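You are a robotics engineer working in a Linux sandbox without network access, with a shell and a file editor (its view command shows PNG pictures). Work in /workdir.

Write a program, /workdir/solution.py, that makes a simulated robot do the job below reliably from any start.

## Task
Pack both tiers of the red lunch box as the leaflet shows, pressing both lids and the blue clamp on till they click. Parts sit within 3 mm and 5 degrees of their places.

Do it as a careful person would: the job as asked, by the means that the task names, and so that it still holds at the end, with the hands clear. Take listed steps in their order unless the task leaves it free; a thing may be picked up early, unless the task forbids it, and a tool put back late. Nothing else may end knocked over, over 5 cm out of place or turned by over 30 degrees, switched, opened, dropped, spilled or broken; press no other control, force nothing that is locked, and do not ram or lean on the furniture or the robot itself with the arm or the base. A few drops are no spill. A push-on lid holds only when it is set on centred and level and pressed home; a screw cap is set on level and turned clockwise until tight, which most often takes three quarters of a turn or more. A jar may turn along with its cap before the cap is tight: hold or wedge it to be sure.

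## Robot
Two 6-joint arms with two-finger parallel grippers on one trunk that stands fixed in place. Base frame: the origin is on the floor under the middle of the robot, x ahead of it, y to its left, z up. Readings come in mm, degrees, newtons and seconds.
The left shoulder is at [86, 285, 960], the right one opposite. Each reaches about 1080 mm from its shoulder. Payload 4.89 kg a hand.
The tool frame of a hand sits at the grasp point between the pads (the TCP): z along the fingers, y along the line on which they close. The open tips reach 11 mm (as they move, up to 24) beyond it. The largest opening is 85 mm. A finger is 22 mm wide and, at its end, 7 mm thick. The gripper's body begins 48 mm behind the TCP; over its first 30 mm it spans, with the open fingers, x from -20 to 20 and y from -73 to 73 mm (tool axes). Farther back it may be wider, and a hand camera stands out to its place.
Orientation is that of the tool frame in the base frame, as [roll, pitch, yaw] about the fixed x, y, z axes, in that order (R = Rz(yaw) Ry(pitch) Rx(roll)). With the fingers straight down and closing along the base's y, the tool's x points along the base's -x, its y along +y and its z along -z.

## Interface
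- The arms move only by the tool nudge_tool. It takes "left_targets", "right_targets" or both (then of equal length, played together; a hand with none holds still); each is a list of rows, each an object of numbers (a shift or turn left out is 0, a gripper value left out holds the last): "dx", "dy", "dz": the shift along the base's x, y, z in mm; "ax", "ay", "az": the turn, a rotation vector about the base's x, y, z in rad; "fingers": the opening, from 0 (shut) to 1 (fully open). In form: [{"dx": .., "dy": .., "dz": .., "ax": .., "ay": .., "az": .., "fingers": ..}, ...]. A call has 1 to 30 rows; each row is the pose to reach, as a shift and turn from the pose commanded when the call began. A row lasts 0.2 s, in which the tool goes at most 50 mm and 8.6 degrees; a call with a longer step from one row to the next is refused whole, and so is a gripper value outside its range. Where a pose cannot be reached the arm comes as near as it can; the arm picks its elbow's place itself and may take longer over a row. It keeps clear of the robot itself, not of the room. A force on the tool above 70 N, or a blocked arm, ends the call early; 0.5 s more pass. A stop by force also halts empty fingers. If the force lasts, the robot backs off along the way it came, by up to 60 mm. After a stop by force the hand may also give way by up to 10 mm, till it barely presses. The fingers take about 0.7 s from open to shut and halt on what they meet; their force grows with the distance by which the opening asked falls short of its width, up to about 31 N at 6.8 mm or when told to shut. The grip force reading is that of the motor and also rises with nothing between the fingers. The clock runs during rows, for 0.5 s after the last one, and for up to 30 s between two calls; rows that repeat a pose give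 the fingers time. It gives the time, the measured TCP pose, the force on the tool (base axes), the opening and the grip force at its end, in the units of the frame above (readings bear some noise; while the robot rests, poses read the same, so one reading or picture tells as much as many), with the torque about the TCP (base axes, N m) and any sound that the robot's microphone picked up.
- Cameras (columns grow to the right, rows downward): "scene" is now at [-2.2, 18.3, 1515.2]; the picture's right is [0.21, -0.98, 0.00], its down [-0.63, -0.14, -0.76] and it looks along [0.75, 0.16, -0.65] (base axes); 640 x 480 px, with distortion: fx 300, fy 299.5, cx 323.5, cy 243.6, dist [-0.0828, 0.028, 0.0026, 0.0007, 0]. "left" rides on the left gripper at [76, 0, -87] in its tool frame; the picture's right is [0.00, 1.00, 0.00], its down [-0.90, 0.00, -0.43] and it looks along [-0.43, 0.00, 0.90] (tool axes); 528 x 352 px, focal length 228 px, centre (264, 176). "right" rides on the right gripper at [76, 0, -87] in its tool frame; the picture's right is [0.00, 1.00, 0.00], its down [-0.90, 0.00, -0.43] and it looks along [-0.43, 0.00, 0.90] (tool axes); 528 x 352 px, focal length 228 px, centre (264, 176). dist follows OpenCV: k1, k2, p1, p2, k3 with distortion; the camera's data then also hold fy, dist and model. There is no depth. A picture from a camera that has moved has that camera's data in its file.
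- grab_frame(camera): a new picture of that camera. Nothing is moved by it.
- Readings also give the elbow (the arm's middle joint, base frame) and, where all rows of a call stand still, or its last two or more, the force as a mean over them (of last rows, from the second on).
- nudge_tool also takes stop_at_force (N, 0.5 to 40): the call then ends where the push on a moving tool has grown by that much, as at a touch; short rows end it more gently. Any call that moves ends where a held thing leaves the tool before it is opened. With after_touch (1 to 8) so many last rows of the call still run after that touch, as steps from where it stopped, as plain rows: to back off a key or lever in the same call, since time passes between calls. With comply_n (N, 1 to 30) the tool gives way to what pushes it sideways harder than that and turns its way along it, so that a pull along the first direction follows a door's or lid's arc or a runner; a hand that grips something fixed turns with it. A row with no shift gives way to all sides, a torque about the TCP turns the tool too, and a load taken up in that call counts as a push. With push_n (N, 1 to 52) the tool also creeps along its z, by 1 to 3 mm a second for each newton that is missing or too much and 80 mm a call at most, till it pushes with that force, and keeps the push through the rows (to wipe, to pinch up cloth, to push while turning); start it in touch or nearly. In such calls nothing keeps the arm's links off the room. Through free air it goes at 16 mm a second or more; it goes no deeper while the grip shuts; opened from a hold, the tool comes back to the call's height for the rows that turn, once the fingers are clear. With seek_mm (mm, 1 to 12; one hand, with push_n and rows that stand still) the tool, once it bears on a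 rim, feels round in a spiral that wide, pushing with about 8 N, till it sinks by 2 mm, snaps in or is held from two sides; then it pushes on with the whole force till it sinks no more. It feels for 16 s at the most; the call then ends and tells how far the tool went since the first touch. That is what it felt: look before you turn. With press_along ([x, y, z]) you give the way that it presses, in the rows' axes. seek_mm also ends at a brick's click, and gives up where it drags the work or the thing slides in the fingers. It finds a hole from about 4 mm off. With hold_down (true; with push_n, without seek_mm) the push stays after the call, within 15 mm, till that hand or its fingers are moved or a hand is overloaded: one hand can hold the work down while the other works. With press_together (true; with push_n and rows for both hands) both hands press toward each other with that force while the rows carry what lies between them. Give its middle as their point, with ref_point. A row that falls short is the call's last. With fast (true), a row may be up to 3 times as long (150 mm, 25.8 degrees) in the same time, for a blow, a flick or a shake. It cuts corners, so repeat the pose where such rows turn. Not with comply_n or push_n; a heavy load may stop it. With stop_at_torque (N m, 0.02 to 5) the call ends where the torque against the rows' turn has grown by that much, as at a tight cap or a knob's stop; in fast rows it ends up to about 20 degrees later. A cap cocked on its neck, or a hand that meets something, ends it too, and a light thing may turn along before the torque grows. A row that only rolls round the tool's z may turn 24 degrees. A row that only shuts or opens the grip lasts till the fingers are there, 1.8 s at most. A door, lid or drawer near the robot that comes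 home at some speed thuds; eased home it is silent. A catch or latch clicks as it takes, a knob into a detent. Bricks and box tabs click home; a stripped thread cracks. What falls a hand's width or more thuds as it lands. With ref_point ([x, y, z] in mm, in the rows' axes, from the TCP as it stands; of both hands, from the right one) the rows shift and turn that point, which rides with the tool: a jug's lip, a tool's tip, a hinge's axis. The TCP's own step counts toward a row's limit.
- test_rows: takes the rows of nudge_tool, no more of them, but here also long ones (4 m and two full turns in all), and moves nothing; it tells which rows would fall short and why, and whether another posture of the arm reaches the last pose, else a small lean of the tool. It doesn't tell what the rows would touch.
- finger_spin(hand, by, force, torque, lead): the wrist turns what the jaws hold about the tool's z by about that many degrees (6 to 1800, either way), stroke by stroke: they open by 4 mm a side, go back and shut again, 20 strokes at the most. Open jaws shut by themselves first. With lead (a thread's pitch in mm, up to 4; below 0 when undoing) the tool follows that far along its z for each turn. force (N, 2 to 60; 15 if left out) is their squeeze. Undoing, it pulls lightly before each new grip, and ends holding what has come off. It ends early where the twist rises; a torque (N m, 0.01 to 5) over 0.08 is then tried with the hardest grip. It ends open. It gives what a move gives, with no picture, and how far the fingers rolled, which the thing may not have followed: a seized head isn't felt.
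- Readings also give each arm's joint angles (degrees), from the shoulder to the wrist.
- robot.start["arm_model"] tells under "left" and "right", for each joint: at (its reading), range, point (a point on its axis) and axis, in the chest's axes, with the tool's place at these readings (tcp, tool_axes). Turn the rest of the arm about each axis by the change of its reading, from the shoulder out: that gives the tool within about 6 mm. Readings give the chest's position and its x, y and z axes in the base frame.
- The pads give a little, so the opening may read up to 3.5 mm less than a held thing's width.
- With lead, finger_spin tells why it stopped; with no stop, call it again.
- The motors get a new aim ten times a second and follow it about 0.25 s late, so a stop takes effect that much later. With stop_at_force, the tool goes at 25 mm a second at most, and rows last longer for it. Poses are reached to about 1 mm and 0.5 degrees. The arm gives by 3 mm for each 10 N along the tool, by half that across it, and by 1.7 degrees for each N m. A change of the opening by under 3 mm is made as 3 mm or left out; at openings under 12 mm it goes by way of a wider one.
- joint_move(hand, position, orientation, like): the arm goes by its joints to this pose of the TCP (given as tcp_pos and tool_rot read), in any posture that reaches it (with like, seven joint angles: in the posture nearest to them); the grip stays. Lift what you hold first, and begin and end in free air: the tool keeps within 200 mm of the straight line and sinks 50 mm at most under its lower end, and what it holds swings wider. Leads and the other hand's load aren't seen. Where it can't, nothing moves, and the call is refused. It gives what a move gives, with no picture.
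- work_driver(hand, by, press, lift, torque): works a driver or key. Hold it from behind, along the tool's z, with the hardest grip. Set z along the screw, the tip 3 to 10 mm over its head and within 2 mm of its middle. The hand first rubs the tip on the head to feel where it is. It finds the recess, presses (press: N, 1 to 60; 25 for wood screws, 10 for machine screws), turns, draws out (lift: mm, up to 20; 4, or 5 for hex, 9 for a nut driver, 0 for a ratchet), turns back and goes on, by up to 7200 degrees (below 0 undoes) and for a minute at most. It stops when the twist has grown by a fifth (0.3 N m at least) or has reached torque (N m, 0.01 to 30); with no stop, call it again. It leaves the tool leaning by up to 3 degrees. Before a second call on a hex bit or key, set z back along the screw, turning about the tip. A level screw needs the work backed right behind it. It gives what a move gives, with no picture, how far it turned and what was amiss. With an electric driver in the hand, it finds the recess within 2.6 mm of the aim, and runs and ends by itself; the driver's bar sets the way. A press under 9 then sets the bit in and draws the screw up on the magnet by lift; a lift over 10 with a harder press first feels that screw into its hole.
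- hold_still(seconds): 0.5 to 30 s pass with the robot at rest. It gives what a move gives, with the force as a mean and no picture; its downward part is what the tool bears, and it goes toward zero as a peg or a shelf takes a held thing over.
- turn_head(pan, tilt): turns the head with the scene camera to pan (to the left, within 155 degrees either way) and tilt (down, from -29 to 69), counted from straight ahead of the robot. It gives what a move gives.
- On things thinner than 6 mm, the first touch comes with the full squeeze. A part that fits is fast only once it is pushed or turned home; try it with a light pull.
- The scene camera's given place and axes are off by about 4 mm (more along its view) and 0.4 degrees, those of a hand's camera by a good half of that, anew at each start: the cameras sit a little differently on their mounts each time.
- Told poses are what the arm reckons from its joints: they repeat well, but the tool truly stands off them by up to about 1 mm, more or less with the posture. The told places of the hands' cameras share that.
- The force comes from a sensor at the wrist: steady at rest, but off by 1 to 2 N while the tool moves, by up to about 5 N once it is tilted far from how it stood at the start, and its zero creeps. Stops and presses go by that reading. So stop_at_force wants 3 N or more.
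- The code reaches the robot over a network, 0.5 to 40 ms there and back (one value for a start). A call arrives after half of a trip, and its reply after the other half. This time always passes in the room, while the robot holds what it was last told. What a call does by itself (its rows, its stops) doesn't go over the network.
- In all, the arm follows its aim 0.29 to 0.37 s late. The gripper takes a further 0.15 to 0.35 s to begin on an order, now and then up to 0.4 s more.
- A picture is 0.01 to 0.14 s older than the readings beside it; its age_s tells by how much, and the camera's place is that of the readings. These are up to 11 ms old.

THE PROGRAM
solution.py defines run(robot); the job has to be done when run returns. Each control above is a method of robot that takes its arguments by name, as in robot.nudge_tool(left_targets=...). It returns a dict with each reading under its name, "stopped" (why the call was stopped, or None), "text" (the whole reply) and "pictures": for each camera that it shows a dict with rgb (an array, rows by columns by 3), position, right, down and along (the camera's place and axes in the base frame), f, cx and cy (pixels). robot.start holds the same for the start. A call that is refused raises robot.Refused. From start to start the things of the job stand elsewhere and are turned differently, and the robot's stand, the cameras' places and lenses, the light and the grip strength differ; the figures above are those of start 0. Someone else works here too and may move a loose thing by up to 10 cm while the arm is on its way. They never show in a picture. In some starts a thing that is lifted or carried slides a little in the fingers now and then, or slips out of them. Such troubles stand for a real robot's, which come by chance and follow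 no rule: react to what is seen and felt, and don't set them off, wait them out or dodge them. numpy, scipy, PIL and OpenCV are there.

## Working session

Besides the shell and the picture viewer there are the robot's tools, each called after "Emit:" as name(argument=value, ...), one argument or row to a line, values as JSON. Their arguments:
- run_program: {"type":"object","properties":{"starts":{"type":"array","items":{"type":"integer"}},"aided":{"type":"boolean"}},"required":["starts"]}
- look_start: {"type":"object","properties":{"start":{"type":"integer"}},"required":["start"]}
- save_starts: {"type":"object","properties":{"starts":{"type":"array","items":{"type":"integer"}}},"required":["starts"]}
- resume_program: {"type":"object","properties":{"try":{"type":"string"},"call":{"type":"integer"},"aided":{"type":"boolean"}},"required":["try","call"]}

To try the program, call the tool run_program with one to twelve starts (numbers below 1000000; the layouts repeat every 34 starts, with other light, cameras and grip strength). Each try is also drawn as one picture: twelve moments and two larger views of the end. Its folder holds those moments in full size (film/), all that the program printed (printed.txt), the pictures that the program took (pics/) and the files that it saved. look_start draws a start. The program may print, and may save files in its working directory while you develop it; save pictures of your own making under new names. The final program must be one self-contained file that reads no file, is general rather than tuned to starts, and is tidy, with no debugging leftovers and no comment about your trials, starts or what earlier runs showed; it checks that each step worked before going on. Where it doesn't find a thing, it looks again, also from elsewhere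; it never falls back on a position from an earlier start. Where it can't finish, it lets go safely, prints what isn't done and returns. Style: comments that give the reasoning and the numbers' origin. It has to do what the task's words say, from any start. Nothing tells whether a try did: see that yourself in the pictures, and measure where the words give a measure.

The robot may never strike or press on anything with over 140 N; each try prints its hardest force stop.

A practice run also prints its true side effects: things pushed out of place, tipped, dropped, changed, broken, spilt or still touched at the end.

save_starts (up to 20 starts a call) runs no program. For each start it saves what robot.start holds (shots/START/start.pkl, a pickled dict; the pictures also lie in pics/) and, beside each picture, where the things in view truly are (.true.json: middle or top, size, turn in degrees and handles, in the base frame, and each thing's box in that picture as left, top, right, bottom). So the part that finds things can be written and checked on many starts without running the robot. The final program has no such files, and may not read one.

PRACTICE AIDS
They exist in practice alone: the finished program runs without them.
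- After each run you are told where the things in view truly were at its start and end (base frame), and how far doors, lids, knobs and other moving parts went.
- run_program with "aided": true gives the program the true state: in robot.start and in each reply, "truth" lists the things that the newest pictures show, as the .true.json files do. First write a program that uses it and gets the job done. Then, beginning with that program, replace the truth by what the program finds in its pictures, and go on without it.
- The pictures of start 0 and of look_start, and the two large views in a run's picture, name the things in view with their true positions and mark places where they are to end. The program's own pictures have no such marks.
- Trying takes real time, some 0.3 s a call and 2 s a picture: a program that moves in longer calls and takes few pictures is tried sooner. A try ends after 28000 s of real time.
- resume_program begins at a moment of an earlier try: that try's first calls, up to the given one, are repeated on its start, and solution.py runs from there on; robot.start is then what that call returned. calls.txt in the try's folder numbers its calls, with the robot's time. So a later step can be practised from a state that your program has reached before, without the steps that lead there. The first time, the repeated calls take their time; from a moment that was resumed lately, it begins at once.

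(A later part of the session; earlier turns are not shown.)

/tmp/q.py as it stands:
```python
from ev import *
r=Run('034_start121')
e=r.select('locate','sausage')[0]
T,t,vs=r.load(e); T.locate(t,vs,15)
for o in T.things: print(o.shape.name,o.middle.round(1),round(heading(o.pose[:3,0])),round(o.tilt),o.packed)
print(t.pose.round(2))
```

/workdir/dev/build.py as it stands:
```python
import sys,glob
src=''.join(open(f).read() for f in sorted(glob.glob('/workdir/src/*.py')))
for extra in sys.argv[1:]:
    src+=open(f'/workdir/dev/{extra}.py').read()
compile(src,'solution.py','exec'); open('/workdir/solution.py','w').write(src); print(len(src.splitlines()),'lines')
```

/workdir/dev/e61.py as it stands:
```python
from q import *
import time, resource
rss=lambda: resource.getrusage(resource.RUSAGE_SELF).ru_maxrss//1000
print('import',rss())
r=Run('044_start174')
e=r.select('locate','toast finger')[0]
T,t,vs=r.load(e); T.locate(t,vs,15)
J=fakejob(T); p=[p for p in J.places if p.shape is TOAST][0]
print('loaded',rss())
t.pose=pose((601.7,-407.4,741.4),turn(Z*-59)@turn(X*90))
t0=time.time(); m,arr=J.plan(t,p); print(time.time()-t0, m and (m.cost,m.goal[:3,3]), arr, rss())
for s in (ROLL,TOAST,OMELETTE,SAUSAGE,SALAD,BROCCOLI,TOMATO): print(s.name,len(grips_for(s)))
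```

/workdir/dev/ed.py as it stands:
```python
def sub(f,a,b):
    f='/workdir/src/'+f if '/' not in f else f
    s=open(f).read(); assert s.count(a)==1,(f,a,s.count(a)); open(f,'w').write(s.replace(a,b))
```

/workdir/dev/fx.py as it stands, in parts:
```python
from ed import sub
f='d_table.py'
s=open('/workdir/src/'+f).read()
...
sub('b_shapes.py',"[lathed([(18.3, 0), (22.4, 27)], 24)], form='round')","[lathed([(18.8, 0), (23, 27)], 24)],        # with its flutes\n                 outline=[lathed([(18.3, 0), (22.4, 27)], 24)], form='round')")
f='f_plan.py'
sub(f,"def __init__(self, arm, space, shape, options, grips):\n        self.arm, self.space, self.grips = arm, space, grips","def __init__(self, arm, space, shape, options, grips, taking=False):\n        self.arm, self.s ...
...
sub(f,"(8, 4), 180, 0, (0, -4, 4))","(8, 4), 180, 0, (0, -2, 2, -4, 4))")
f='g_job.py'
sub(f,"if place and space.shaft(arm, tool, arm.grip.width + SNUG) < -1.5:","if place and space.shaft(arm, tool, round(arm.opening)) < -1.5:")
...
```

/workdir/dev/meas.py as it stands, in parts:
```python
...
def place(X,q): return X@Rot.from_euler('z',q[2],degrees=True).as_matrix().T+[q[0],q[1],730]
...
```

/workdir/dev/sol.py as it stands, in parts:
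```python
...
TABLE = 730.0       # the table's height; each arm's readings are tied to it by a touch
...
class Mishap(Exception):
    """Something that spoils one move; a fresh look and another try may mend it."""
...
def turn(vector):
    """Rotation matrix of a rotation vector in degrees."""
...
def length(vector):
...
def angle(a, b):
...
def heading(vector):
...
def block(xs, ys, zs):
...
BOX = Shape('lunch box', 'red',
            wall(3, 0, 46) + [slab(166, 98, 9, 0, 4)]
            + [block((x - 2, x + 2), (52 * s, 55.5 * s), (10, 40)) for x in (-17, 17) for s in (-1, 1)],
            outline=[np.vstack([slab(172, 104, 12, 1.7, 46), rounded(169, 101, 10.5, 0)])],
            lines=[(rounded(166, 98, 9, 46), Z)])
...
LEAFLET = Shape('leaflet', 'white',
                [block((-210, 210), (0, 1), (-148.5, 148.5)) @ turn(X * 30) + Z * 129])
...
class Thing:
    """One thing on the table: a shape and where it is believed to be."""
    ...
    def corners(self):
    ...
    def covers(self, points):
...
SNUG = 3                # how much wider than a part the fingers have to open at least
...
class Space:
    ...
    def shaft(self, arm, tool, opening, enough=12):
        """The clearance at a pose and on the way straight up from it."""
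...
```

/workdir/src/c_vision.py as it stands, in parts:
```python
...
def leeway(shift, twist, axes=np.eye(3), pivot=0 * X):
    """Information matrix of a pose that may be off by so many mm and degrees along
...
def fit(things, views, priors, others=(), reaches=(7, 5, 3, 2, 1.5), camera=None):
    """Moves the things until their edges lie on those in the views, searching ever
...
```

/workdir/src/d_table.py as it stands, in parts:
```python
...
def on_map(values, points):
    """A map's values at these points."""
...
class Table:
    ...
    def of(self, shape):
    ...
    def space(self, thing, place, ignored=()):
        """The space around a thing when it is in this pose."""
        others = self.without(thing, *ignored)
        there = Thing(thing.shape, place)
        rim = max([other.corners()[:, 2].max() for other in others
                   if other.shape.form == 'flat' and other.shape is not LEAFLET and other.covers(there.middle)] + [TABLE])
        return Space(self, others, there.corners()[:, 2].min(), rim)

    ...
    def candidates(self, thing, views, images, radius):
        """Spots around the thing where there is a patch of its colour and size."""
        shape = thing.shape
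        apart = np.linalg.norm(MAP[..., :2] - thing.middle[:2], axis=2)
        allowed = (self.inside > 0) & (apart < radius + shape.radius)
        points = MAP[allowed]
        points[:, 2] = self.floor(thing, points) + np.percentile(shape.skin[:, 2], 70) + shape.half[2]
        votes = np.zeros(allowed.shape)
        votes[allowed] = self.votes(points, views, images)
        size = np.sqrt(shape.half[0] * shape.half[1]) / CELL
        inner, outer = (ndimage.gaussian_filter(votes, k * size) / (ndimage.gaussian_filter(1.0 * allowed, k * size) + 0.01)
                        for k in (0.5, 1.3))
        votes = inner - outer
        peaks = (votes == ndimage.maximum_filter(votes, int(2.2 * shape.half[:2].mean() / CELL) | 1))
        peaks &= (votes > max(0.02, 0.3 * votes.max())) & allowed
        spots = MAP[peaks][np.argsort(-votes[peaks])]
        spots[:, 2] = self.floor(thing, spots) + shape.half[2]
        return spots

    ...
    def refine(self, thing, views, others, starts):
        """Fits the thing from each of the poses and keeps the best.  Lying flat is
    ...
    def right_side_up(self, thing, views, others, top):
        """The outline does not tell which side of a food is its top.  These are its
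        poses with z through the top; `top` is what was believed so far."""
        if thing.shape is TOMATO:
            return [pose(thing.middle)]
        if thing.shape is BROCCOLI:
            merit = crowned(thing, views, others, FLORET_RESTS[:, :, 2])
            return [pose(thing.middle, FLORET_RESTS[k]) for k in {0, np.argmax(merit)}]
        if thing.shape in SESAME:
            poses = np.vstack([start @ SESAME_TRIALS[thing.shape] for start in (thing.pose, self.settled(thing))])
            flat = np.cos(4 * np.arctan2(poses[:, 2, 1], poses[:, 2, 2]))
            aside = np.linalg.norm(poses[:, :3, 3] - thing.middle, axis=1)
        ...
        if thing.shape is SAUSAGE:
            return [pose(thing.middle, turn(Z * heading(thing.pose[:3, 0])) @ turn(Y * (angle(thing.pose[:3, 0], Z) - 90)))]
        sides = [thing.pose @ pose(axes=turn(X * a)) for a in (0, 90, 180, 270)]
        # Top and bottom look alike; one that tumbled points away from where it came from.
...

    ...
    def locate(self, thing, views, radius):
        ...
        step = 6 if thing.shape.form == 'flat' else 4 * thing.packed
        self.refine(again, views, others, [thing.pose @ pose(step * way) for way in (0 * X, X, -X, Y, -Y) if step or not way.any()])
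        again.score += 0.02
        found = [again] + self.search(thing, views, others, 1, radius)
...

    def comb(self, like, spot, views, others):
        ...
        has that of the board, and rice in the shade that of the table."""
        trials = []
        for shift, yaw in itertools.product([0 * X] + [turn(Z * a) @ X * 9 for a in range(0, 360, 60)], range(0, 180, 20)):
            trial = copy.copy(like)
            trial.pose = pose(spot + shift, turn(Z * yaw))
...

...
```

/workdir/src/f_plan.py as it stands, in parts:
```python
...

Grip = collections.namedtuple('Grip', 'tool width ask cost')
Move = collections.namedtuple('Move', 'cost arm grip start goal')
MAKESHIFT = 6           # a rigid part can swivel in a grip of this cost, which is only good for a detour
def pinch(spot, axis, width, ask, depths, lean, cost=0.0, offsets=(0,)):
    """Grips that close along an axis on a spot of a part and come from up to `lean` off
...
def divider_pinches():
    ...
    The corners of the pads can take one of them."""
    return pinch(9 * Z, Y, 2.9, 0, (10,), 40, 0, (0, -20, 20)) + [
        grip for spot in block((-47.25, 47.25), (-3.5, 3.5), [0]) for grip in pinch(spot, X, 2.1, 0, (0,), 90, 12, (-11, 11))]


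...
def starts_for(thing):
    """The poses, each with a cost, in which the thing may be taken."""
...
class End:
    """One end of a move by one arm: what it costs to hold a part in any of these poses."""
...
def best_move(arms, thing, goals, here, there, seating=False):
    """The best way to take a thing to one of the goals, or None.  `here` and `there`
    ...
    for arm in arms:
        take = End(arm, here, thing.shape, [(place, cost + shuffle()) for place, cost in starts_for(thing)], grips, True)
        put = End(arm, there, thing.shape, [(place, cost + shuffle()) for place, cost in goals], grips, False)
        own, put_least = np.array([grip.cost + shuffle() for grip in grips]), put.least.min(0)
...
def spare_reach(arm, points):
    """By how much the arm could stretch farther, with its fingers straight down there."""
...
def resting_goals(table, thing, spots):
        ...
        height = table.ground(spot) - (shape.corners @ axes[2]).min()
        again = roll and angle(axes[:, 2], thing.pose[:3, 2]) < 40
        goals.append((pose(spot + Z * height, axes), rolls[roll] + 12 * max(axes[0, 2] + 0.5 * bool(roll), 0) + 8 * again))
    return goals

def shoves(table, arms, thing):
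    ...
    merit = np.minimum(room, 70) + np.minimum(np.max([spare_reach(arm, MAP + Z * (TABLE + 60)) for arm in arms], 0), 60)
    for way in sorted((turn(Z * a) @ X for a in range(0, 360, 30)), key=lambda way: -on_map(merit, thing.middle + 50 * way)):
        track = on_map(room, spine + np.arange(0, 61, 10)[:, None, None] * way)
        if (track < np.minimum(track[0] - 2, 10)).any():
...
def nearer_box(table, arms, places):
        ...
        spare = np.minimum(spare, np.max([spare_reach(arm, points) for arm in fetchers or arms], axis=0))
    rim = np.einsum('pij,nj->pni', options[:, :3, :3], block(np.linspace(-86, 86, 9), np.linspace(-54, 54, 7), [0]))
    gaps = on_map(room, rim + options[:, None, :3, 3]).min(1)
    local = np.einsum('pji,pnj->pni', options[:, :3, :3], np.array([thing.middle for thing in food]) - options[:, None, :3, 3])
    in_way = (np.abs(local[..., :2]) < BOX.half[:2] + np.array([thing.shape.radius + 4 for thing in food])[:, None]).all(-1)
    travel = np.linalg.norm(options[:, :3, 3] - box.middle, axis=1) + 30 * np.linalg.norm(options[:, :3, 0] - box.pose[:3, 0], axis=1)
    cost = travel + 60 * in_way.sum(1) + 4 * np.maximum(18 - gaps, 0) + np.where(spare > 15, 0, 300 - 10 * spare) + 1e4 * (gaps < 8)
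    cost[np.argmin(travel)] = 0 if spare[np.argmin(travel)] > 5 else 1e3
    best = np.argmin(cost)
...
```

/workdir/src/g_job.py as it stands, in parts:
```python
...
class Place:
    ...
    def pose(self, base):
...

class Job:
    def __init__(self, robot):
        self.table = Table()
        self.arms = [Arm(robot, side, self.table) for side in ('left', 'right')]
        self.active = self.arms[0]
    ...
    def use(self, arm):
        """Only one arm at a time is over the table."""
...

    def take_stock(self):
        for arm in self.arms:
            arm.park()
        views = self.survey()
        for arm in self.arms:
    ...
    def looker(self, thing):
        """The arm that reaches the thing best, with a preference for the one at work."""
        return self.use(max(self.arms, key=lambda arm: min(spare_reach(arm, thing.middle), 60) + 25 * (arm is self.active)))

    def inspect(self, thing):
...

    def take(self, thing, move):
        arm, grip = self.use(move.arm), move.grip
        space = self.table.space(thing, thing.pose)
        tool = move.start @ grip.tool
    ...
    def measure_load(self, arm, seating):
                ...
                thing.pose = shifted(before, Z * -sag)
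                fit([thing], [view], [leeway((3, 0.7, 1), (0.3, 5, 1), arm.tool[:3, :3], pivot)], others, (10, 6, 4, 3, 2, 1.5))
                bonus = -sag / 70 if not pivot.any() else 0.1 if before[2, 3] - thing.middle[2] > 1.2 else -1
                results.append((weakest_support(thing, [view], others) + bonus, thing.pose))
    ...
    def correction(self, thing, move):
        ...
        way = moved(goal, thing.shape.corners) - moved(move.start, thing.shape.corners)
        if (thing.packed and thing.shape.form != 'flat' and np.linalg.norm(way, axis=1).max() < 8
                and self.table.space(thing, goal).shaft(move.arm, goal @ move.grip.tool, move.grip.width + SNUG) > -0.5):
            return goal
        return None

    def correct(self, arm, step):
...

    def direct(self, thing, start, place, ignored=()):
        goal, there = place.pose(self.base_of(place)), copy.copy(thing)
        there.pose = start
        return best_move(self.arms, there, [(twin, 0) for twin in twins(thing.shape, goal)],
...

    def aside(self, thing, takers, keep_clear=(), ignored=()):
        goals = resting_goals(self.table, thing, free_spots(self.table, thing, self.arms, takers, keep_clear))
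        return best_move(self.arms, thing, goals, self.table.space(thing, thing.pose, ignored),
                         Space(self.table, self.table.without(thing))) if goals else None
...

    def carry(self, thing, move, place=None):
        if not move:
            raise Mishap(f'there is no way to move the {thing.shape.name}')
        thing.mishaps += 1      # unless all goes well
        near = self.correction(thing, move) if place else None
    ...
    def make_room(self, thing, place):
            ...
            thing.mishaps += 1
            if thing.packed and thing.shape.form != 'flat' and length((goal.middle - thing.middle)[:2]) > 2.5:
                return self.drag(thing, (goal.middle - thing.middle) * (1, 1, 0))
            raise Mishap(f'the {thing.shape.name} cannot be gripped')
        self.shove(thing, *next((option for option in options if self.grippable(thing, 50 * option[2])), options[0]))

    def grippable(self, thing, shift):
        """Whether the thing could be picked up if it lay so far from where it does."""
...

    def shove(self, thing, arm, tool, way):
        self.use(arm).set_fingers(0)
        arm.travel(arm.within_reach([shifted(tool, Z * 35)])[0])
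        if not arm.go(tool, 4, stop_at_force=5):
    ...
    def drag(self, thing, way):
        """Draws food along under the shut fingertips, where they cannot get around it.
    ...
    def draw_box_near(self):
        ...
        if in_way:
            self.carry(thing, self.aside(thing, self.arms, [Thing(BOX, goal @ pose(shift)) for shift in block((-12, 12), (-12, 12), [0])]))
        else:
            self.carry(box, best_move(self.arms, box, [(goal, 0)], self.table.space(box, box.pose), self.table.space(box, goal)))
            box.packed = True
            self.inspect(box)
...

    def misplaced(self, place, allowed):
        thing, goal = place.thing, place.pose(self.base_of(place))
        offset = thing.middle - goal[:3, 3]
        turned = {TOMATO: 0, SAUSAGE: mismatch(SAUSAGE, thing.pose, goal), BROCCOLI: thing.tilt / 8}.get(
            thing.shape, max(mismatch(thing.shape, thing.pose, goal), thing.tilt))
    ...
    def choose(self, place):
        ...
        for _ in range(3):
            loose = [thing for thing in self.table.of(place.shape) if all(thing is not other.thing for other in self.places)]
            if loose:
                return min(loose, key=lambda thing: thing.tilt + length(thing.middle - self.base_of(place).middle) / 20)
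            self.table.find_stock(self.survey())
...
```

```bash
cd /workdir/dev && cp -r ../src /workdir/tmp/src_048 && cat > p.py <<'EOF'
from ed import sub
D,F,G='d_table.py','f_plan.py','g_job.py'
sub(D,"""        rim = max([other.corners()[:, 2].max() for other in others
                   if other.shape.form == 'flat' and other.shape is not LEAFLET and other.covers(there.middle)] + [TABLE])
""","""        rim = max([TABLE] + [other.corners()[:, 2].max() for other in others if other.shape.form == 'flat'
                             and other.shape is not LEAFLET and other.covers(there.middle)])
""")
sub(D,"""        inner, outer = (ndimage.gaussian_filter(votes, k * size) / (ndimage.gaussian_filter(1.0 * allowed, k * size) + 0.01)
                        for k in (0.5, 1.3))
""","""        inner, outer = (ndimage.gaussian_filter(votes, blur) / (ndimage.gaussian_filter(1.0 * allowed, blur) + 0.01)
                        for blur in (0.5 * size, 1.3 * size))
""")
sub(D,"""            return [pose(thing.middle, turn(Z * heading(thing.pose[:3, 0])) @ turn(Y * (angle(thing.pose[:3, 0], Z) - 90)))]
""","""            along = thing.pose[:3, 0]
            return [pose(thing.middle, turn(Z * heading(along)) @ turn(Y * (angle(along, Z) - 90)))]
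""")
sub(D,"""        self.refine(again, views, others, [thing.pose @ pose(step * way) for way in (0 * X, X, -X, Y, -Y) if step or not way.any()])
""","""        ways = (0 * X, X, -X, Y, -Y) if step else (0 * X,)
        self.refine(again, views, others, [thing.pose @ pose(step * way) for way in ways])
""")
sub(D,"""        trials = []
        for shift, yaw in itertools.product([0 * X] + [turn(Z * a) @ X * 9 for a in range(0, 360, 60)], range(0, 180, 20)):
""","""        trials, shifts = [], [0 * X] + [turn(Z * a) @ X * 9 for a in range(0, 360, 60)]
        for shift, yaw in itertools.product(shifts, range(0, 180, 20)):
""")
sub(F,"""    return pinch(9 * Z, Y, 2.9, 0, (10,), 40, 0, (0, -20, 20)) + [
        grip for spot in block((-47.25, 47.25), (-3.5, 3.5), [0]) for grip in pinch(spot, X, 2.1, 0, (0,), 90, 12, (-11, 11))]
""","""    by_flange = [grip for spot in block((-47.25, 47.25), (-3.5, 3.5), [0])
                 for grip in pinch(spot, X, 2.1, 0, (0,), 90, 12, (-11, 11))]
    return pinch(9 * Z, Y, 2.9, 0, (10,), 40, 0, (0, -20, 20)) + by_flange
""")
sub(F,"""        take = End(arm, here, thing.shape, [(place, cost + shuffle()) for place, cost in starts_for(thing)], grips, True)
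""","""        starts = [(place, cost + shuffle()) for place, cost in starts_for(thing)]
        take = End(arm, here, thing.shape, starts, grips, True)
""")
sub(F,"""        again = roll and angle(axes[:, 2], thing.pose[:3, 2]) < 40
        goals.append((pose(spot + Z * height, axes), rolls[roll] + 12 * max(axes[0, 2] + 0.5 * bool(roll), 0) + 8 * again))
""","""        away = max(axes[0, 2] + 0.5 * bool(roll), 0)
        again = roll and angle(axes[:, 2], thing.pose[:3, 2]) < 40
        goals.append((pose(spot + Z * height, axes), rolls[roll] + 12 * away + 8 * again))
""")
sub(F,"""    for way in sorted((turn(Z * a) @ X for a in range(0, 360, 30)), key=lambda way: -on_map(merit, thing.middle + 50 * way)):
""","""    ways = [turn(Z * a) @ X for a in range(0, 360, 30)]
    for way in sorted(ways, key=lambda way: -on_map(merit, thing.middle + 50 * way)):
""")
sub(F,"""    rim = np.einsum('pij,nj->pni', options[:, :3, :3], block(np.linspace(-86, 86, 9), np.linspace(-54, 54, 7), [0]))
    gaps = on_map(room, rim + options[:, None, :3, 3]).min(1)
    local = np.einsum('pji,pnj->pni', options[:, :3, :3], np.array([thing.middle for thing in food]) - options[:, None, :3, 3])
    in_way = (np.abs(local[..., :2]) < BOX.half[:2] + np.array([thing.shape.radius + 4 for thing in food])[:, None]).all(-1)
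    travel = np.linalg.norm(options[:, :3, 3] - box.middle, axis=1) + 30 * np.linalg.norm(options[:, :3, 0] - box.pose[:3, 0], axis=1)
    cost = travel + 60 * in_way.sum(1) + 4 * np.maximum(18 - gaps, 0) + np.where(spare > 15, 0, 300 - 10 * spare) + 1e4 * (gaps < 8)
""","""    axes, middles = options[:, :3, :3], options[:, :3, 3]
    rim = np.einsum('pij,nj->pni', axes, block(np.linspace(-86, 86, 9), np.linspace(-54, 54, 7), [0]))
    gaps = on_map(room, rim + middles[:, None]).min(1)
    local = np.einsum('pji,pnj->pni', axes, np.array([thing.middle for thing in food]) - middles[:, None])
    margins = np.array([thing.shape.radius + 4 for thing in food])[:, None]
    in_way = (np.abs(local[..., :2]) < BOX.half[:2] + margins).all(-1)
    # The costs are in mm of the box's travel.  It stays where it is if that is just within reach.
    travel = np.linalg.norm(middles - box.middle, axis=1) + 30 * np.linalg.norm(axes[..., 0] - box.pose[:3, 0], axis=1)
    cost = travel + 60 * in_way.sum(1) + np.where(spare > 15, 0, 300 - 10 * spare)
    cost += 4 * np.maximum(18 - gaps, 0) + 1e4 * (gaps < 8)
""")
sub(F,"""Grip = collections.namedtuple('Grip', 'tool width ask cost')
""","""# A grip is the tool's pose in the part's frame, the part's width there and the opening to ask for
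# (0 to squeeze fully).  Costs weigh one risk against another; 1 is that of leaning by 20 degrees.
Grip = collections.namedtuple('Grip', 'tool width ask cost')
""")
sub(G,"""        return self.use(max(self.arms, key=lambda arm: min(spare_reach(arm, thing.middle), 60) + 25 * (arm is self.active)))
""","""        merits = [min(spare_reach(arm, thing.middle), 60) + 25 * (arm is self.active) for arm in self.arms]
        return self.use(self.arms[np.argmax(merits)])
""")
sub(G,"""                fit([thing], [view], [leeway((3, 0.7, 1), (0.3, 5, 1), arm.tool[:3, :3], pivot)], others, (10, 6, 4, 3, 2, 1.5))
""","""                prior = leeway((3, 0.7, 1), (0.3, 5, 1), arm.tool[:3, :3], pivot)
                fit([thing], [view], [prior], others, (10, 6, 4, 3, 2, 1.5))
""")
sub(G,"""        if (thing.packed and thing.shape.form != 'flat' and np.linalg.norm(way, axis=1).max() < 8
                and self.table.space(thing, goal).shaft(move.arm, goal @ move.grip.tool, move.grip.width + SNUG) > -0.5):
            return goal
        return None
""","""        if not thing.packed or thing.shape.form == 'flat' or np.linalg.norm(way, axis=1).max() >= 8:
            return None
        gap = self.table.space(thing, goal).shaft(move.arm, goal @ move.grip.tool, move.grip.width + SNUG)
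        return goal if gap > -0.5 else None
""")
sub(G,"""            self.carry(thing, self.aside(thing, self.arms, [Thing(BOX, goal @ pose(shift)) for shift in block((-12, 12), (-12, 12), [0])]))
        else:
            self.carry(box, best_move(self.arms, box, [(goal, 0)], self.table.space(box, box.pose), self.table.space(box, goal)))
""","""            berth = [Thing(BOX, goal @ pose(shift)) for shift in block((-12, 12), (-12, 12), [0])]
            self.carry(thing, self.aside(thing, self.arms, berth))
        else:
            here, there = self.table.space(box, box.pose), self.table.space(box, goal)
            self.carry(box, best_move(self.arms, box, [(goal, 0)], here, there))
""")
sub(G,"""            loose = [thing for thing in self.table.of(place.shape) if all(thing is not other.thing for other in self.places)]
            if loose:
""","""            taken = [other.thing for other in self.places]
            if loose := [thing for thing in self.table.of(place.shape) if thing not in taken]:
""")
sub(G,"""        If that is no help, the thing itself is pushed into the open.\"\"\"""","""        If that is no help, the thing itself is pushed into the open, or drawn to its place.\"\"\"""")
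sub(G,"""            if thing.packed and thing.shape.form != 'flat' and length((goal.middle - thing.middle)[:2]) > 2.5:
                return self.drag(thing, (goal.middle - thing.middle) * (1, 1, 0))
            raise Mishap(f'the {thing.shape.name} cannot be gripped')
        self.shove(thing, *next((option for option in options if self.grippable(thing, 50 * option[2])), options[0]))
""","""            way = (goal.middle - thing.middle) * (1, 1, 0)
            if not thing.packed or thing.shape.form == 'flat' or length(way) < 2.5:
                raise Mishap(f'the {thing.shape.name} cannot be gripped')
            self.drag(thing, way)
        else:
            helpful = (option for option in options if self.grippable(thing, 50 * option[2]))
            self.shove(thing, *next(helpful, options[0]))
""")
sub(G,"""    def shove(self, thing, arm, tool, way):
""","""    def shove(self, thing, arm, tool, way):
        \"\"\"Pushes a thing along the table with shut fingers, which start about 10 mm behind it.\"\"\"
""")
sub(G,"""    def take(self, thing, move):
""","""    def take(self, thing, move):
        \"\"\"Comes down on a thing, ready to stop at a touch, and grips it.\"\"\"
""")
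sub(G,"""    def carry(self, thing, move, place=None):
""","""    def carry(self, thing, move, place=None):
        \"\"\"Makes a planned move.  A part with a catch is in place once it has clicked; any other
        is only taken to be so after the next look at it.\"\"\"
""")
sub(G,"""    def misplaced(self, place, allowed):
""","""    def misplaced(self, place, allowed):
        \"\"\"Whether the place's part is off by more than so many mm, or 1.6 more in degrees, which
        keeps it under the task's 5.  A tomato has no top, and a floret stands or clearly lies.\"\"\"
""")
sub(G,"""    def direct(self, thing, start, place, ignored=()):
""","""    def direct(self, thing, start, place, ignored=()):
        \"\"\"The best single move from a pose to the place, or None.\"\"\"
""")
sub(G,"""    def aside(self, thing, takers, keep_clear=(), ignored=()):
""","""    def aside(self, thing, takers, keep_clear=(), ignored=()):
        \"\"\"The best move to a free spot that one of the takers reaches, or None.\"\"\"
""")
sub(G,"""    def take_stock(self):
        for arm in self.arms:
""","""    def take_stock(self):
        \"\"\"Finds all things, and the errors of the cameras' colours and mounts and of the arms' heights.\"\"\"
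        for arm in self.arms:
""")
sub(G,"""class Job:
    def __init__""","""class Job:
    \"\"\"Works through the leaflet, one look and one move at a time.\"\"\"

    def __init__""")
EOF
python p.py; cd ../src; awk 'length>120{print FILENAME":"FNR}' *.py; cat c_vision.py
```

```text
# -------------------------------------------------------------------- vision

class Camera:
    """What is learned about one hand camera during the job."""

    # How far the told mount may be off: turn (degrees), shift (mm), zoom (%).
    DOUBT = np.array([0.3, 0.3, 0.3, 2.5, 2.5, 4, 0.3])

    def __init__(self, picture, tool):
        axes = np.array([picture[key] for key in ('right', 'down', 'along')], float).T
        self.mount = inverse(tool) @ pose(picture['position'], axes)
        self.size = np.array(picture['rgb'].shape[1::-1])
        self.focal, self.centre = picture['f'], np.array([picture['cx'], picture['cy']]) - 0.5
        self.error = np.zeros(7)
        self.balance = np.ones(3, np.float32)


class View:
    """One picture, with the fingers masked out.  The camera's place is worked out from
    the tool's, so that what it measures shares the small errors of its own arm."""

    def __init__(self, rgb, camera, tool, opening):
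        self.rgb, self.camera, self.tool = rgb, camera, tool
        self.size, self.centre = camera.size, camera.centre
        self.maps = {}
        self.update()
        self.free = self.finger_mask(opening)

    def update(self):
        """Takes over the camera's present calibration."""
        told, error = self.tool @ self.camera.mount, self.camera.error
        self.axes = turn(error[:3]) @ told[:3, :3].T
        self.eye = moved(told, error[3:6])
        self.focal = self.camera.focal * (1 + error[6] / 100)

    def project(self, points):
        local = (points - self.eye) @ self.axes.T
        return local[..., :2] / np.maximum(local[..., 2:], 1) * self.focal + self.centre

    def paint(self, canvas, points, value):
        if ((points - self.eye) @ self.axes[2]).max() > 1:
            pixels = np.clip(self.project(points), -3e4, 3e4).round().astype(np.int32)
            cv2.fillConvexPoly(canvas, cv2.convexHull(pixels), value)

    def finger_mask(self, opening):
        fingers = np.zeros(self.size[::-1], np.uint8)
        for x0, x1, y0, y1, z0, z1 in hand_blocks(opening)[:7]:
            for side in (-1, 1):
                self.paint(fingers, moved(self.tool, block((x0, x1), (side * y0, side * y1), (z0, z1))), 1)
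        # The border also covers the mount's error of a few mm.
        free = 1 - cv2.dilate(fingers, np.ones((11, 11)))
        free[:2] = free[-2:] = free[:, :2] = free[:, -2:] = 0
        return free

    def ignoring(self, thing):
        """A copy in which a part in the hand is masked out too."""
        cover, other = np.zeros_like(self.free), copy.copy(self)
        for points in thing.shape.outline:
            self.paint(cover, moved(thing.pose, points), 1)
        other.free = self.free * (1 - cv2.dilate(cover, disc(15)))
        self.level = other.level        # a white part must not pass for the table
        return other

    def read(self, image, pixels):
        """The image's values at these pixels, 0 outside it."""
        flat = pixels.reshape(-1, 2).astype(np.float32)
        padded = np.vstack([flat, np.zeros((-len(flat) % 512 or 512, 2), np.float32)])
        values = cv2.remap(image, padded.reshape(-1, 512, 2), None, cv2.INTER_LINEAR)
        return values.reshape(len(padded), -1)[:len(flat)].reshape(pixels.shape[:-1] + image.shape[2:])

    def greys(self):
        """Places and colours of the roughly neutral pixels where the table may be."""
        pixels = self.project(block(np.arange(580, 1000, 5), np.arange(-560, 680, 5), [TABLE]))
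        pixels = pixels[self.read(self.free, pixels) > 0]
        colours = self.read(self.rgb, pixels).astype(float)
        grey = (np.ptp(colours, axis=1) < 0.22 * colours.max(1)) & (colours.mean(1) > 60)
        return pixels[grey], colours[grey]

    def level(self):
        """The table's brightness, as a smooth function over the picture: the exposure
        changes from picture to picture, and the lamps light the table unevenly."""
        def terms(pixels):
            u, v = np.moveaxis((pixels - self.centre) / self.centre, -1, 0)
            return np.stack([np.ones_like(u), u, v, u * u, u * v, v * v], -1)

        pixels, colours = self.greys()
        usual = 125.0
        known, brightness = terms(pixels), np.log(colours.mean(1) / usual)
        model = np.r_[np.median(np.r_[brightness, np.zeros(40)]), np.zeros(5)]
        for scale in (0.2, 0.1, 0.1, 0.07):
            weighted = known.T / (1 + ((brightness - known @ model) / scale) ** 2) ** 2
            model = np.linalg.solve(weighted @ known + 12 * np.eye(6), weighted @ brightness)
        everywhere = terms(np.indices(self.size).T) @ model
        return usual * np.exp(np.clip(everywhere, -0.45, 0.4)).astype(np.float32)[..., None]

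    def balanced(self):
        return self.rgb / (self.camera.balance * self.level)

    def contrast(self):
        """Brightness, red-green and yellow-blue.  Brightness counts less, since
        shadows have edges too; the root evens out dark and bright regions."""
        r, g, b = np.sqrt(self.balanced() + 0.1).transpose(2, 0, 1) * 260
        return np.dstack([(r + g + b) / 4.5, r - g, (r + g) / 2 - b])

    def colour(self, name):
        """How much each pixel looks like this colour, 0 to 255."""
        if name not in self.maps:
            self.maps[name] = (255 * cv2.GaussianBlur(self.classify(name).astype(np.float32), (0, 0), 0.8)
                               ).astype(np.uint8)
        return self.maps[name]

    def classify(self, name):
        smooth = cv2.GaussianBlur(self.balanced(), (0, 0), 0.7)
        hue, saturation, value = cv2.split(cv2.cvtColor(smooth, cv2.COLOR_RGB2HSV))
        hue = (hue + 60) % 360 - 60

        def within(colour):
            return np.logical_and.reduce([(low <= channel) & (channel <= high) for channel, (low, high)
                                          in zip((hue, saturation, value), COLOURS[colour])])

        def closed(mask, size):
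            return cv2.morphologyEx(mask.astype(np.uint8), cv2.MORPH_CLOSE, disc(size))

        if name in COLOURS:
            return within(name)
        if name == 'rice':
            return closed(within('white') | within('black'), 5)
        if name == 'salad':
            return ndimage.binary_fill_holes(closed(within('green'), 21))      # the cup shows as a ring
        # Toast has the board's colour, but a redder crust with pale seeds on it.
        blue = smooth[..., 2]
        seeds = within('wood') & (blue - cv2.morphologyEx(blue, cv2.MORPH_OPEN, disc(7)) > 0.09)
        crust = (26 < hue) & (hue < 33.8) & (saturation > 0.47) & (saturation < 0.75) & (value > 0.8)
        crust = closed(seeds | crust, 7)
        return crust if name == 'crust' else np.maximum(crust, within('wood'))


def disc(size):
    return cv2.getStructuringElement(cv2.MORPH_ELLIPSE, (size, size))


def hidden(points, eye, things):
    """Which of the points some thing hides from the eye."""
    result = np.zeros(len(points), bool)
    if not len(points):
        return result
    points = points + 3 * unit(eye - points)     # what a thing rests on does not hide it
    middle = points.mean(0)
    spread = np.linalg.norm(points - middle, axis=1).max()
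    for thing in things:
        along = np.clip((thing.middle - eye) @ (middle - eye) / length(middle - eye) ** 2, 0, 1)
        if length(eye + along * (middle - eye) - thing.middle) > thing.shape.radius + spread:
            continue
        local = inverse(thing.pose)
        planes = np.vstack(thing.shape.planes)
        starts = np.cumsum([0] + [len(p) for p in thing.shape.planes[:-1]])
        # The solids are shrunk a little so that they do not hide their own surface.
        at_eye = planes[:, :3] @ moved(local, eye) + planes[:, 3] + 0.4
        at_point = moved(local, points) @ planes[:, :3].T + planes[:, 3] + 0.4
        slope = at_eye - at_point
        crossing = at_eye / np.where(np.abs(slope) < 1e-9, 1e-9, slope)
        enter = np.maximum.reduceat(np.where(slope >= 0, crossing, 0), starts, axis=1)
        leave = np.minimum.reduceat(np.where(slope < 0, crossing, 1), starts, axis=1)
        result |= (enter < leave).any(1)
    return result


def seen_edges(thing, view, others):
    """The thing's edge samples that show in the view: places, pixels, the edges'
    normals in the picture (outward on the outline), spacing, and which are outline."""
    edges, axes = thing.shape.edges, thing.pose[:3, :3]
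    sight = unit(moved(inverse(thing.pose), view.eye) - edges[:, :3])
    facing = np.stack([(sight * edges[:, k:k + 3]).sum(1) for k in (6, 9)])
    outline = facing[0] * facing[1] < 0
    keep = outline | ((facing.min(0) > 0.15) & (edges[:, 12] > 0))
    edges, outline = edges[keep], outline[keep]
    points = moved(thing.pose, edges[:, :3])
    pixels = view.project(points)
    keep = view.read(view.free, pixels) > 0
    keep[keep] = ~hidden(points[keep], view.eye, others + [thing] * (len(thing.shape.planes) > 1))
    edges, outline, points, pixels = edges[keep], outline[keep], points[keep], pixels[keep]
    along = view.project(points + edges[:, 3:6] @ axes.T) - pixels
    normals = unit(along)[:, ::-1] * (1, -1)
    outward = view.project(points + (edges[:, 6:9] + edges[:, 9:12]) @ axes.T) - pixels
    normals *= np.where((normals * outward).sum(1) < 0, -1, 1)[:, None]
    if thing.packed and thing.shape.form != 'flat':
        pixels += 0.5 * normals * outline[:, None]      # in the dark of the box, blur makes food look larger
    return points, pixels, normals, np.linalg.norm(along, axis=1), outline


def match_edges(view, colour, pixels, normals, outline, reach):
    """For each sample, how far along its normal the picture's edge is, and how clear."""
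    step = 0.5 if reach < 4 else 1.0
    offsets = np.arange(-reach - 1, reach + 1.01, step)
    across = pixels[:, None] + offsets[:, None] * normals[:, None]
    aside = (normals[:, ::-1] * (1, -1))[:, None]
    profile = view.read(view.contrast, np.stack([across - aside, across, across + aside])).mean(0)
    strength = np.linalg.norm(profile[:, 2:] - profile[:, :-2], axis=2) / (2 * step)
    if reach > 2:
        # From afar, the right edge is the one where the thing's colour ends.
        mask = view.read(view.colour(colour), across) / 255
        strength = np.minimum(strength, 15 + strength / 4)
        strength += 50 * np.maximum(mask[:, :-2] - mask[:, 2:], 0) * outline[:, None] / (2 * step)
    offsets = offsets[1:-1]
    peak = (strength[:, 1:-1] >= strength[:, :-2]) & (strength[:, 1:-1] >= strength[:, 2:])
    best = np.argmax((strength * np.exp(-(offsets / reach) ** 2))[:, 1:-1] * peak, axis=1)
    rows = np.arange(len(pixels))
    before, at, after = (strength[rows, best + k] for k in range(3))
    found = peak[rows, best]
    refined = offsets[best + 1] + found * step * (before - after) / np.minimum(2 * (before - 2 * at + after), -1e-6)
    return refined, found * np.clip((at - 2) / 8, 0, 1)


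def leeway(shift, twist, axes=np.eye(3), pivot=0 * X):
    """Information matrix of a pose that may be off by so many mm and degrees along
    and about the axes, at a pivot that lies so far from the part's middle."""
    matrix, motion = np.zeros((6, 6)), np.eye(6)
    for k, doubt in ((0, shift), (3, twist)):
        matrix[k:k + 3, k:k + 3] = axes @ np.diag(np.ones(3) / np.square(doubt)) @ axes.T
    motion[:3, 3:] = np.radians(np.cross(np.eye(3), pivot)).T
    return motion.T @ matrix @ motion


LOOSE = leeway(20, 20)
RESTING = leeway((30, 30, 0.03), (0.02, 0.02, 30))


def fit(things, views, priors, others=(), reaches=(7, 5, 3, 2, 1.5), camera=None):
    """Moves the things until their edges lie on those in the views, searching ever
    more narrowly (reaches, in pixels).  Each prior holds a thing near where it was.
    If the views' camera is given, its errors are found along with the poses."""
    starts = [thing.pose for thing in things]
    size = 6 * len(things) + 7
    lens = np.arange(size - 7, size)
    for reach in reaches:
        information, pull, groups = np.zeros((size, size)), np.zeros(size), []
        for i, (thing, start, prior) in enumerate(zip(things, starts, priors)):
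            own = np.arange(6 * i, 6 * i + 6)
            information[np.ix_(own, own)] = prior + LOOSE
            pull[own] = prior @ np.r_[start[:3, 3] - thing.middle, turn_vector(start[:3, :3] @ thing.pose[:3, :3].T)]
            rest = [other for other in (*others, *things) if other is not thing]
            for view in views:
                points, pixels, normals, spacing, outline = seen_edges(thing, view, rest)
                if len(points) < 6:
                    continue
                miss, clear = match_edges(view, thing.shape.colour, pixels, normals, outline, reach)
                local = (points - view.eye) @ view.axes.T
                gain = np.c_[normals, -(normals * local[:, :2]).sum(1) / local[:, 2]] * view.focal / local[:, 2:]
                world = gain @ view.axes
                slopes, columns = [world, np.radians(np.cross(points - thing.middle, world))], own
                if camera:
                    slopes += [np.radians(np.cross(local, gain)), -gain,
                               (normals * (pixels - view.centre)).sum(1, keepdims=True) / 100]
                    columns = np.r_[own, lens]
                groups.append((columns, np.hstack(slopes), miss, clear * np.minimum(spacing, 1.5)))
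        information[lens, lens] = Camera.DOUBT ** -2.0
        pull[lens] = -camera.error * Camera.DOUBT ** -2.0 if camera else 0
        change = np.zeros(size)
        for scale in (reach / 2, reach / 3, reach / 4):
            matrix, vector = information.copy(), pull.copy()
            for columns, slopes, miss, weight in groups:
                robust = weight / (1 + ((miss - slopes @ change[columns]) / scale) ** 2) / max(scale, 1) ** 2
                matrix[np.ix_(columns, columns)] += slopes.T @ (slopes * robust[:, None])
                vector[columns] += slopes.T @ (miss * robust)
            change = np.linalg.solve(matrix, vector)
        for i, thing in enumerate(things):
            step = change[6 * i:6 * i + 6]
            thing.pose = pose(thing.middle + step[:3], turn(step[3:]) @ thing.pose[:3, :3])
        if camera:
            camera.error = camera.error + change[lens]
            for view in views:
                view.update()


def seen_skin(thing, view, others, samples):
    """The skin samples' pixels, and which of them face the view and are not hidden."""
    points = moved(thing.pose, samples[:, :3])
    pixels = view.project(points)
    facing = (unit(view.eye - points) * (samples[:, 3:] @ thing.pose[:3, :3].T)).sum(1)
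    keep = (facing > 0.3) & (view.read(view.free, pixels) > 0)
    keep[keep] = ~hidden(points[keep], view.eye, list(others) + [thing] * (len(thing.shape.planes) > 1))
    return pixels, keep


def in_view(thing, views, others):
    """Whether enough of the thing should show in one of the views to judge it by."""
    facing = [max((unit(view.eye - thing.middle) @ thing.pose[:3, :3] @ thing.shape.sparse[:, 3:].T > 0.3).sum(), 1)
              for view in views]
    return any(length(view.eye - thing.middle) < 400
               and seen_skin(thing, view, others, thing.shape.sparse)[1].sum() > 0.5 * count
               for view, count in zip(views, facing))


def edge_support(thing, view, others):
    """For the thing's edge samples in the view: how well each is borne out (0 to 1),
    its length in pixels, and the level direction across it."""
    _, pixels, normals, spacing, outline = seen_edges(thing, view, list(others))
    if len(pixels) < 6:
        return np.empty((0, 4))
    miss, clear = match_edges(view, thing.shape.colour, pixels, normals, outline, 2)
    return np.c_[np.sqrt(clear) / (1 + (miss / 0.8) ** 2), spacing, unit(normals @ view.axes[:2, :2])]


def support(thing, views, others):
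    """How well the views bear out the thing's pose, 0 to 1: the share of its edges
    that are there, times a factor for its colour."""
    edges, colours = np.vstack([edge_support(thing, view, others) for view in views]), [np.full(1, 0.5)]
    for view in views:
        pixels, seen = seen_skin(thing, view, others, thing.shape.sparse)
        colours.append(view.read(view.colour(thing.shape.colour), pixels[seen]) / 255)
    share = edges[:, 0] @ edges[:, 1] / (edges[:, 1].sum() + 5)
    return share * min(1.0, 0.2 + 1.4 * np.concatenate(colours).mean())


def weakest_support(thing, views, others):
    """The share of its edges that are there, in the direction in which that is least: a box that
    is shifted along its length still fits on two sides.  The hand's shadow does not spoil this."""
    edges = np.vstack([edge_support(thing, view, others) for view in views])
    ways = thing.pose[:2, :2] if thing.tilt < 45 else np.eye(2)
    weights = edges[:, 1:2] * (edges[:, 2:] @ ways) ** 4
    return float(((edges[:, 0] @ weights + 10) / (weights.sum(0) + 20)).min())


def strewn(shape, poses, views, others):
    """For each pose of a roll or toast, how much its sesame stands out in the views against
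    other spots on its top: about 1 where the pose is right, half that in a blurred picture,
    and up to 0.3 where it is wrong.  Where the top is not to be seen, it is taken as 0.33."""
    seeds, middle = SESAME[shape], poses[:, :3, 3].mean(0)
    spots = np.stack([np.c_[np.roll(seeds[:, 0], k * len(seeds) // 5), seeds[:, 1:]] for k in range(5)], 1)
    points = np.einsum('pij,skj->pski', poses[:, :3, :3], spots) + poses[:, None, None, :3, 3]
    total, weight, usual = 0.033, 0.1, 0.17 if shape is ROLL else 0.11
    for view in views:
        scale, blue = view.focal / length(view.eye - middle), view.rgb[..., 2] + np.float32(1)
        bare = cv2.morphologyEx(blue, cv2.MORPH_CLOSE if shape is ROLL else cv2.MORPH_OPEN, disc(int(5 * scale) | 1))
        pixels, facing = view.project(points), poses[:, None, :3, 2] @ unit(view.eye - middle)
        specks = view.read(cv2.GaussianBlur(np.abs(blue - bare) / np.maximum(blue, bare), (0, 0), scale / 2), pixels)
        seen = (facing > 0.35) & (view.read(view.free, pixels[..., 0, :]) > 0)
        seen[seen] = ~hidden(points[seen][:, 0], view.eye, others)
        share = seen * (facing * scale) ** 2
        total += (share * (specks[..., 0] - specks[..., 1:].mean(-1))).mean(1) / usual
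        weight += share.mean(1)
    return total / weight


def crowned(thing, views, others, tops):
    """How well each of these directions suits as a floret's top, -1 to 1: the stem is
    yellowish (red over blue by a fifth of the table's brightness) and the crown is not."""
    around, crown = unit(thing.shape.skin[:, :3]), 0
    points = thing.middle + 10 * around
    for view in views:
        facing, pixels = around @ unit(view.eye - thing.middle), view.project(points)
        seen = (facing > 0.45) & (view.read(view.free, pixels) > 0) & ~hidden(points, view.eye, others)
        red, _, blue = view.read(view.balanced(), pixels).T
        crown = crown + np.clip((0.1 - red + blue) / 0.04, -1, 1) * seen * facing
    return np.clip(5 * tops @ around.T + 1, -1, 1) @ crown / (np.abs(crown).sum() + 1)
```

```bash
cd /workdir/dev && python build.py hooks && python e60.py 2>&1 | tail -3 | cut -c1-120; python e61.py | sed -n 3p
```

```text
2642 lines
700 -60 ['81>in', '0>in', '0>in', 'in', 'in', 'in', '0>in', 'in']
960 30 ['81>0>in', '81>in', '81>0>in', '81>in', '0>in', '0>in', 'in', '81>81>in']
997 55 ['X', 'X', 'X', '0>in', 'X', '0>in', '81>0>in', '81>81>in']
3.1334056854248047 (np.float64(11.3513980024373), array([640. , 196. , 739.7])) False 258
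```

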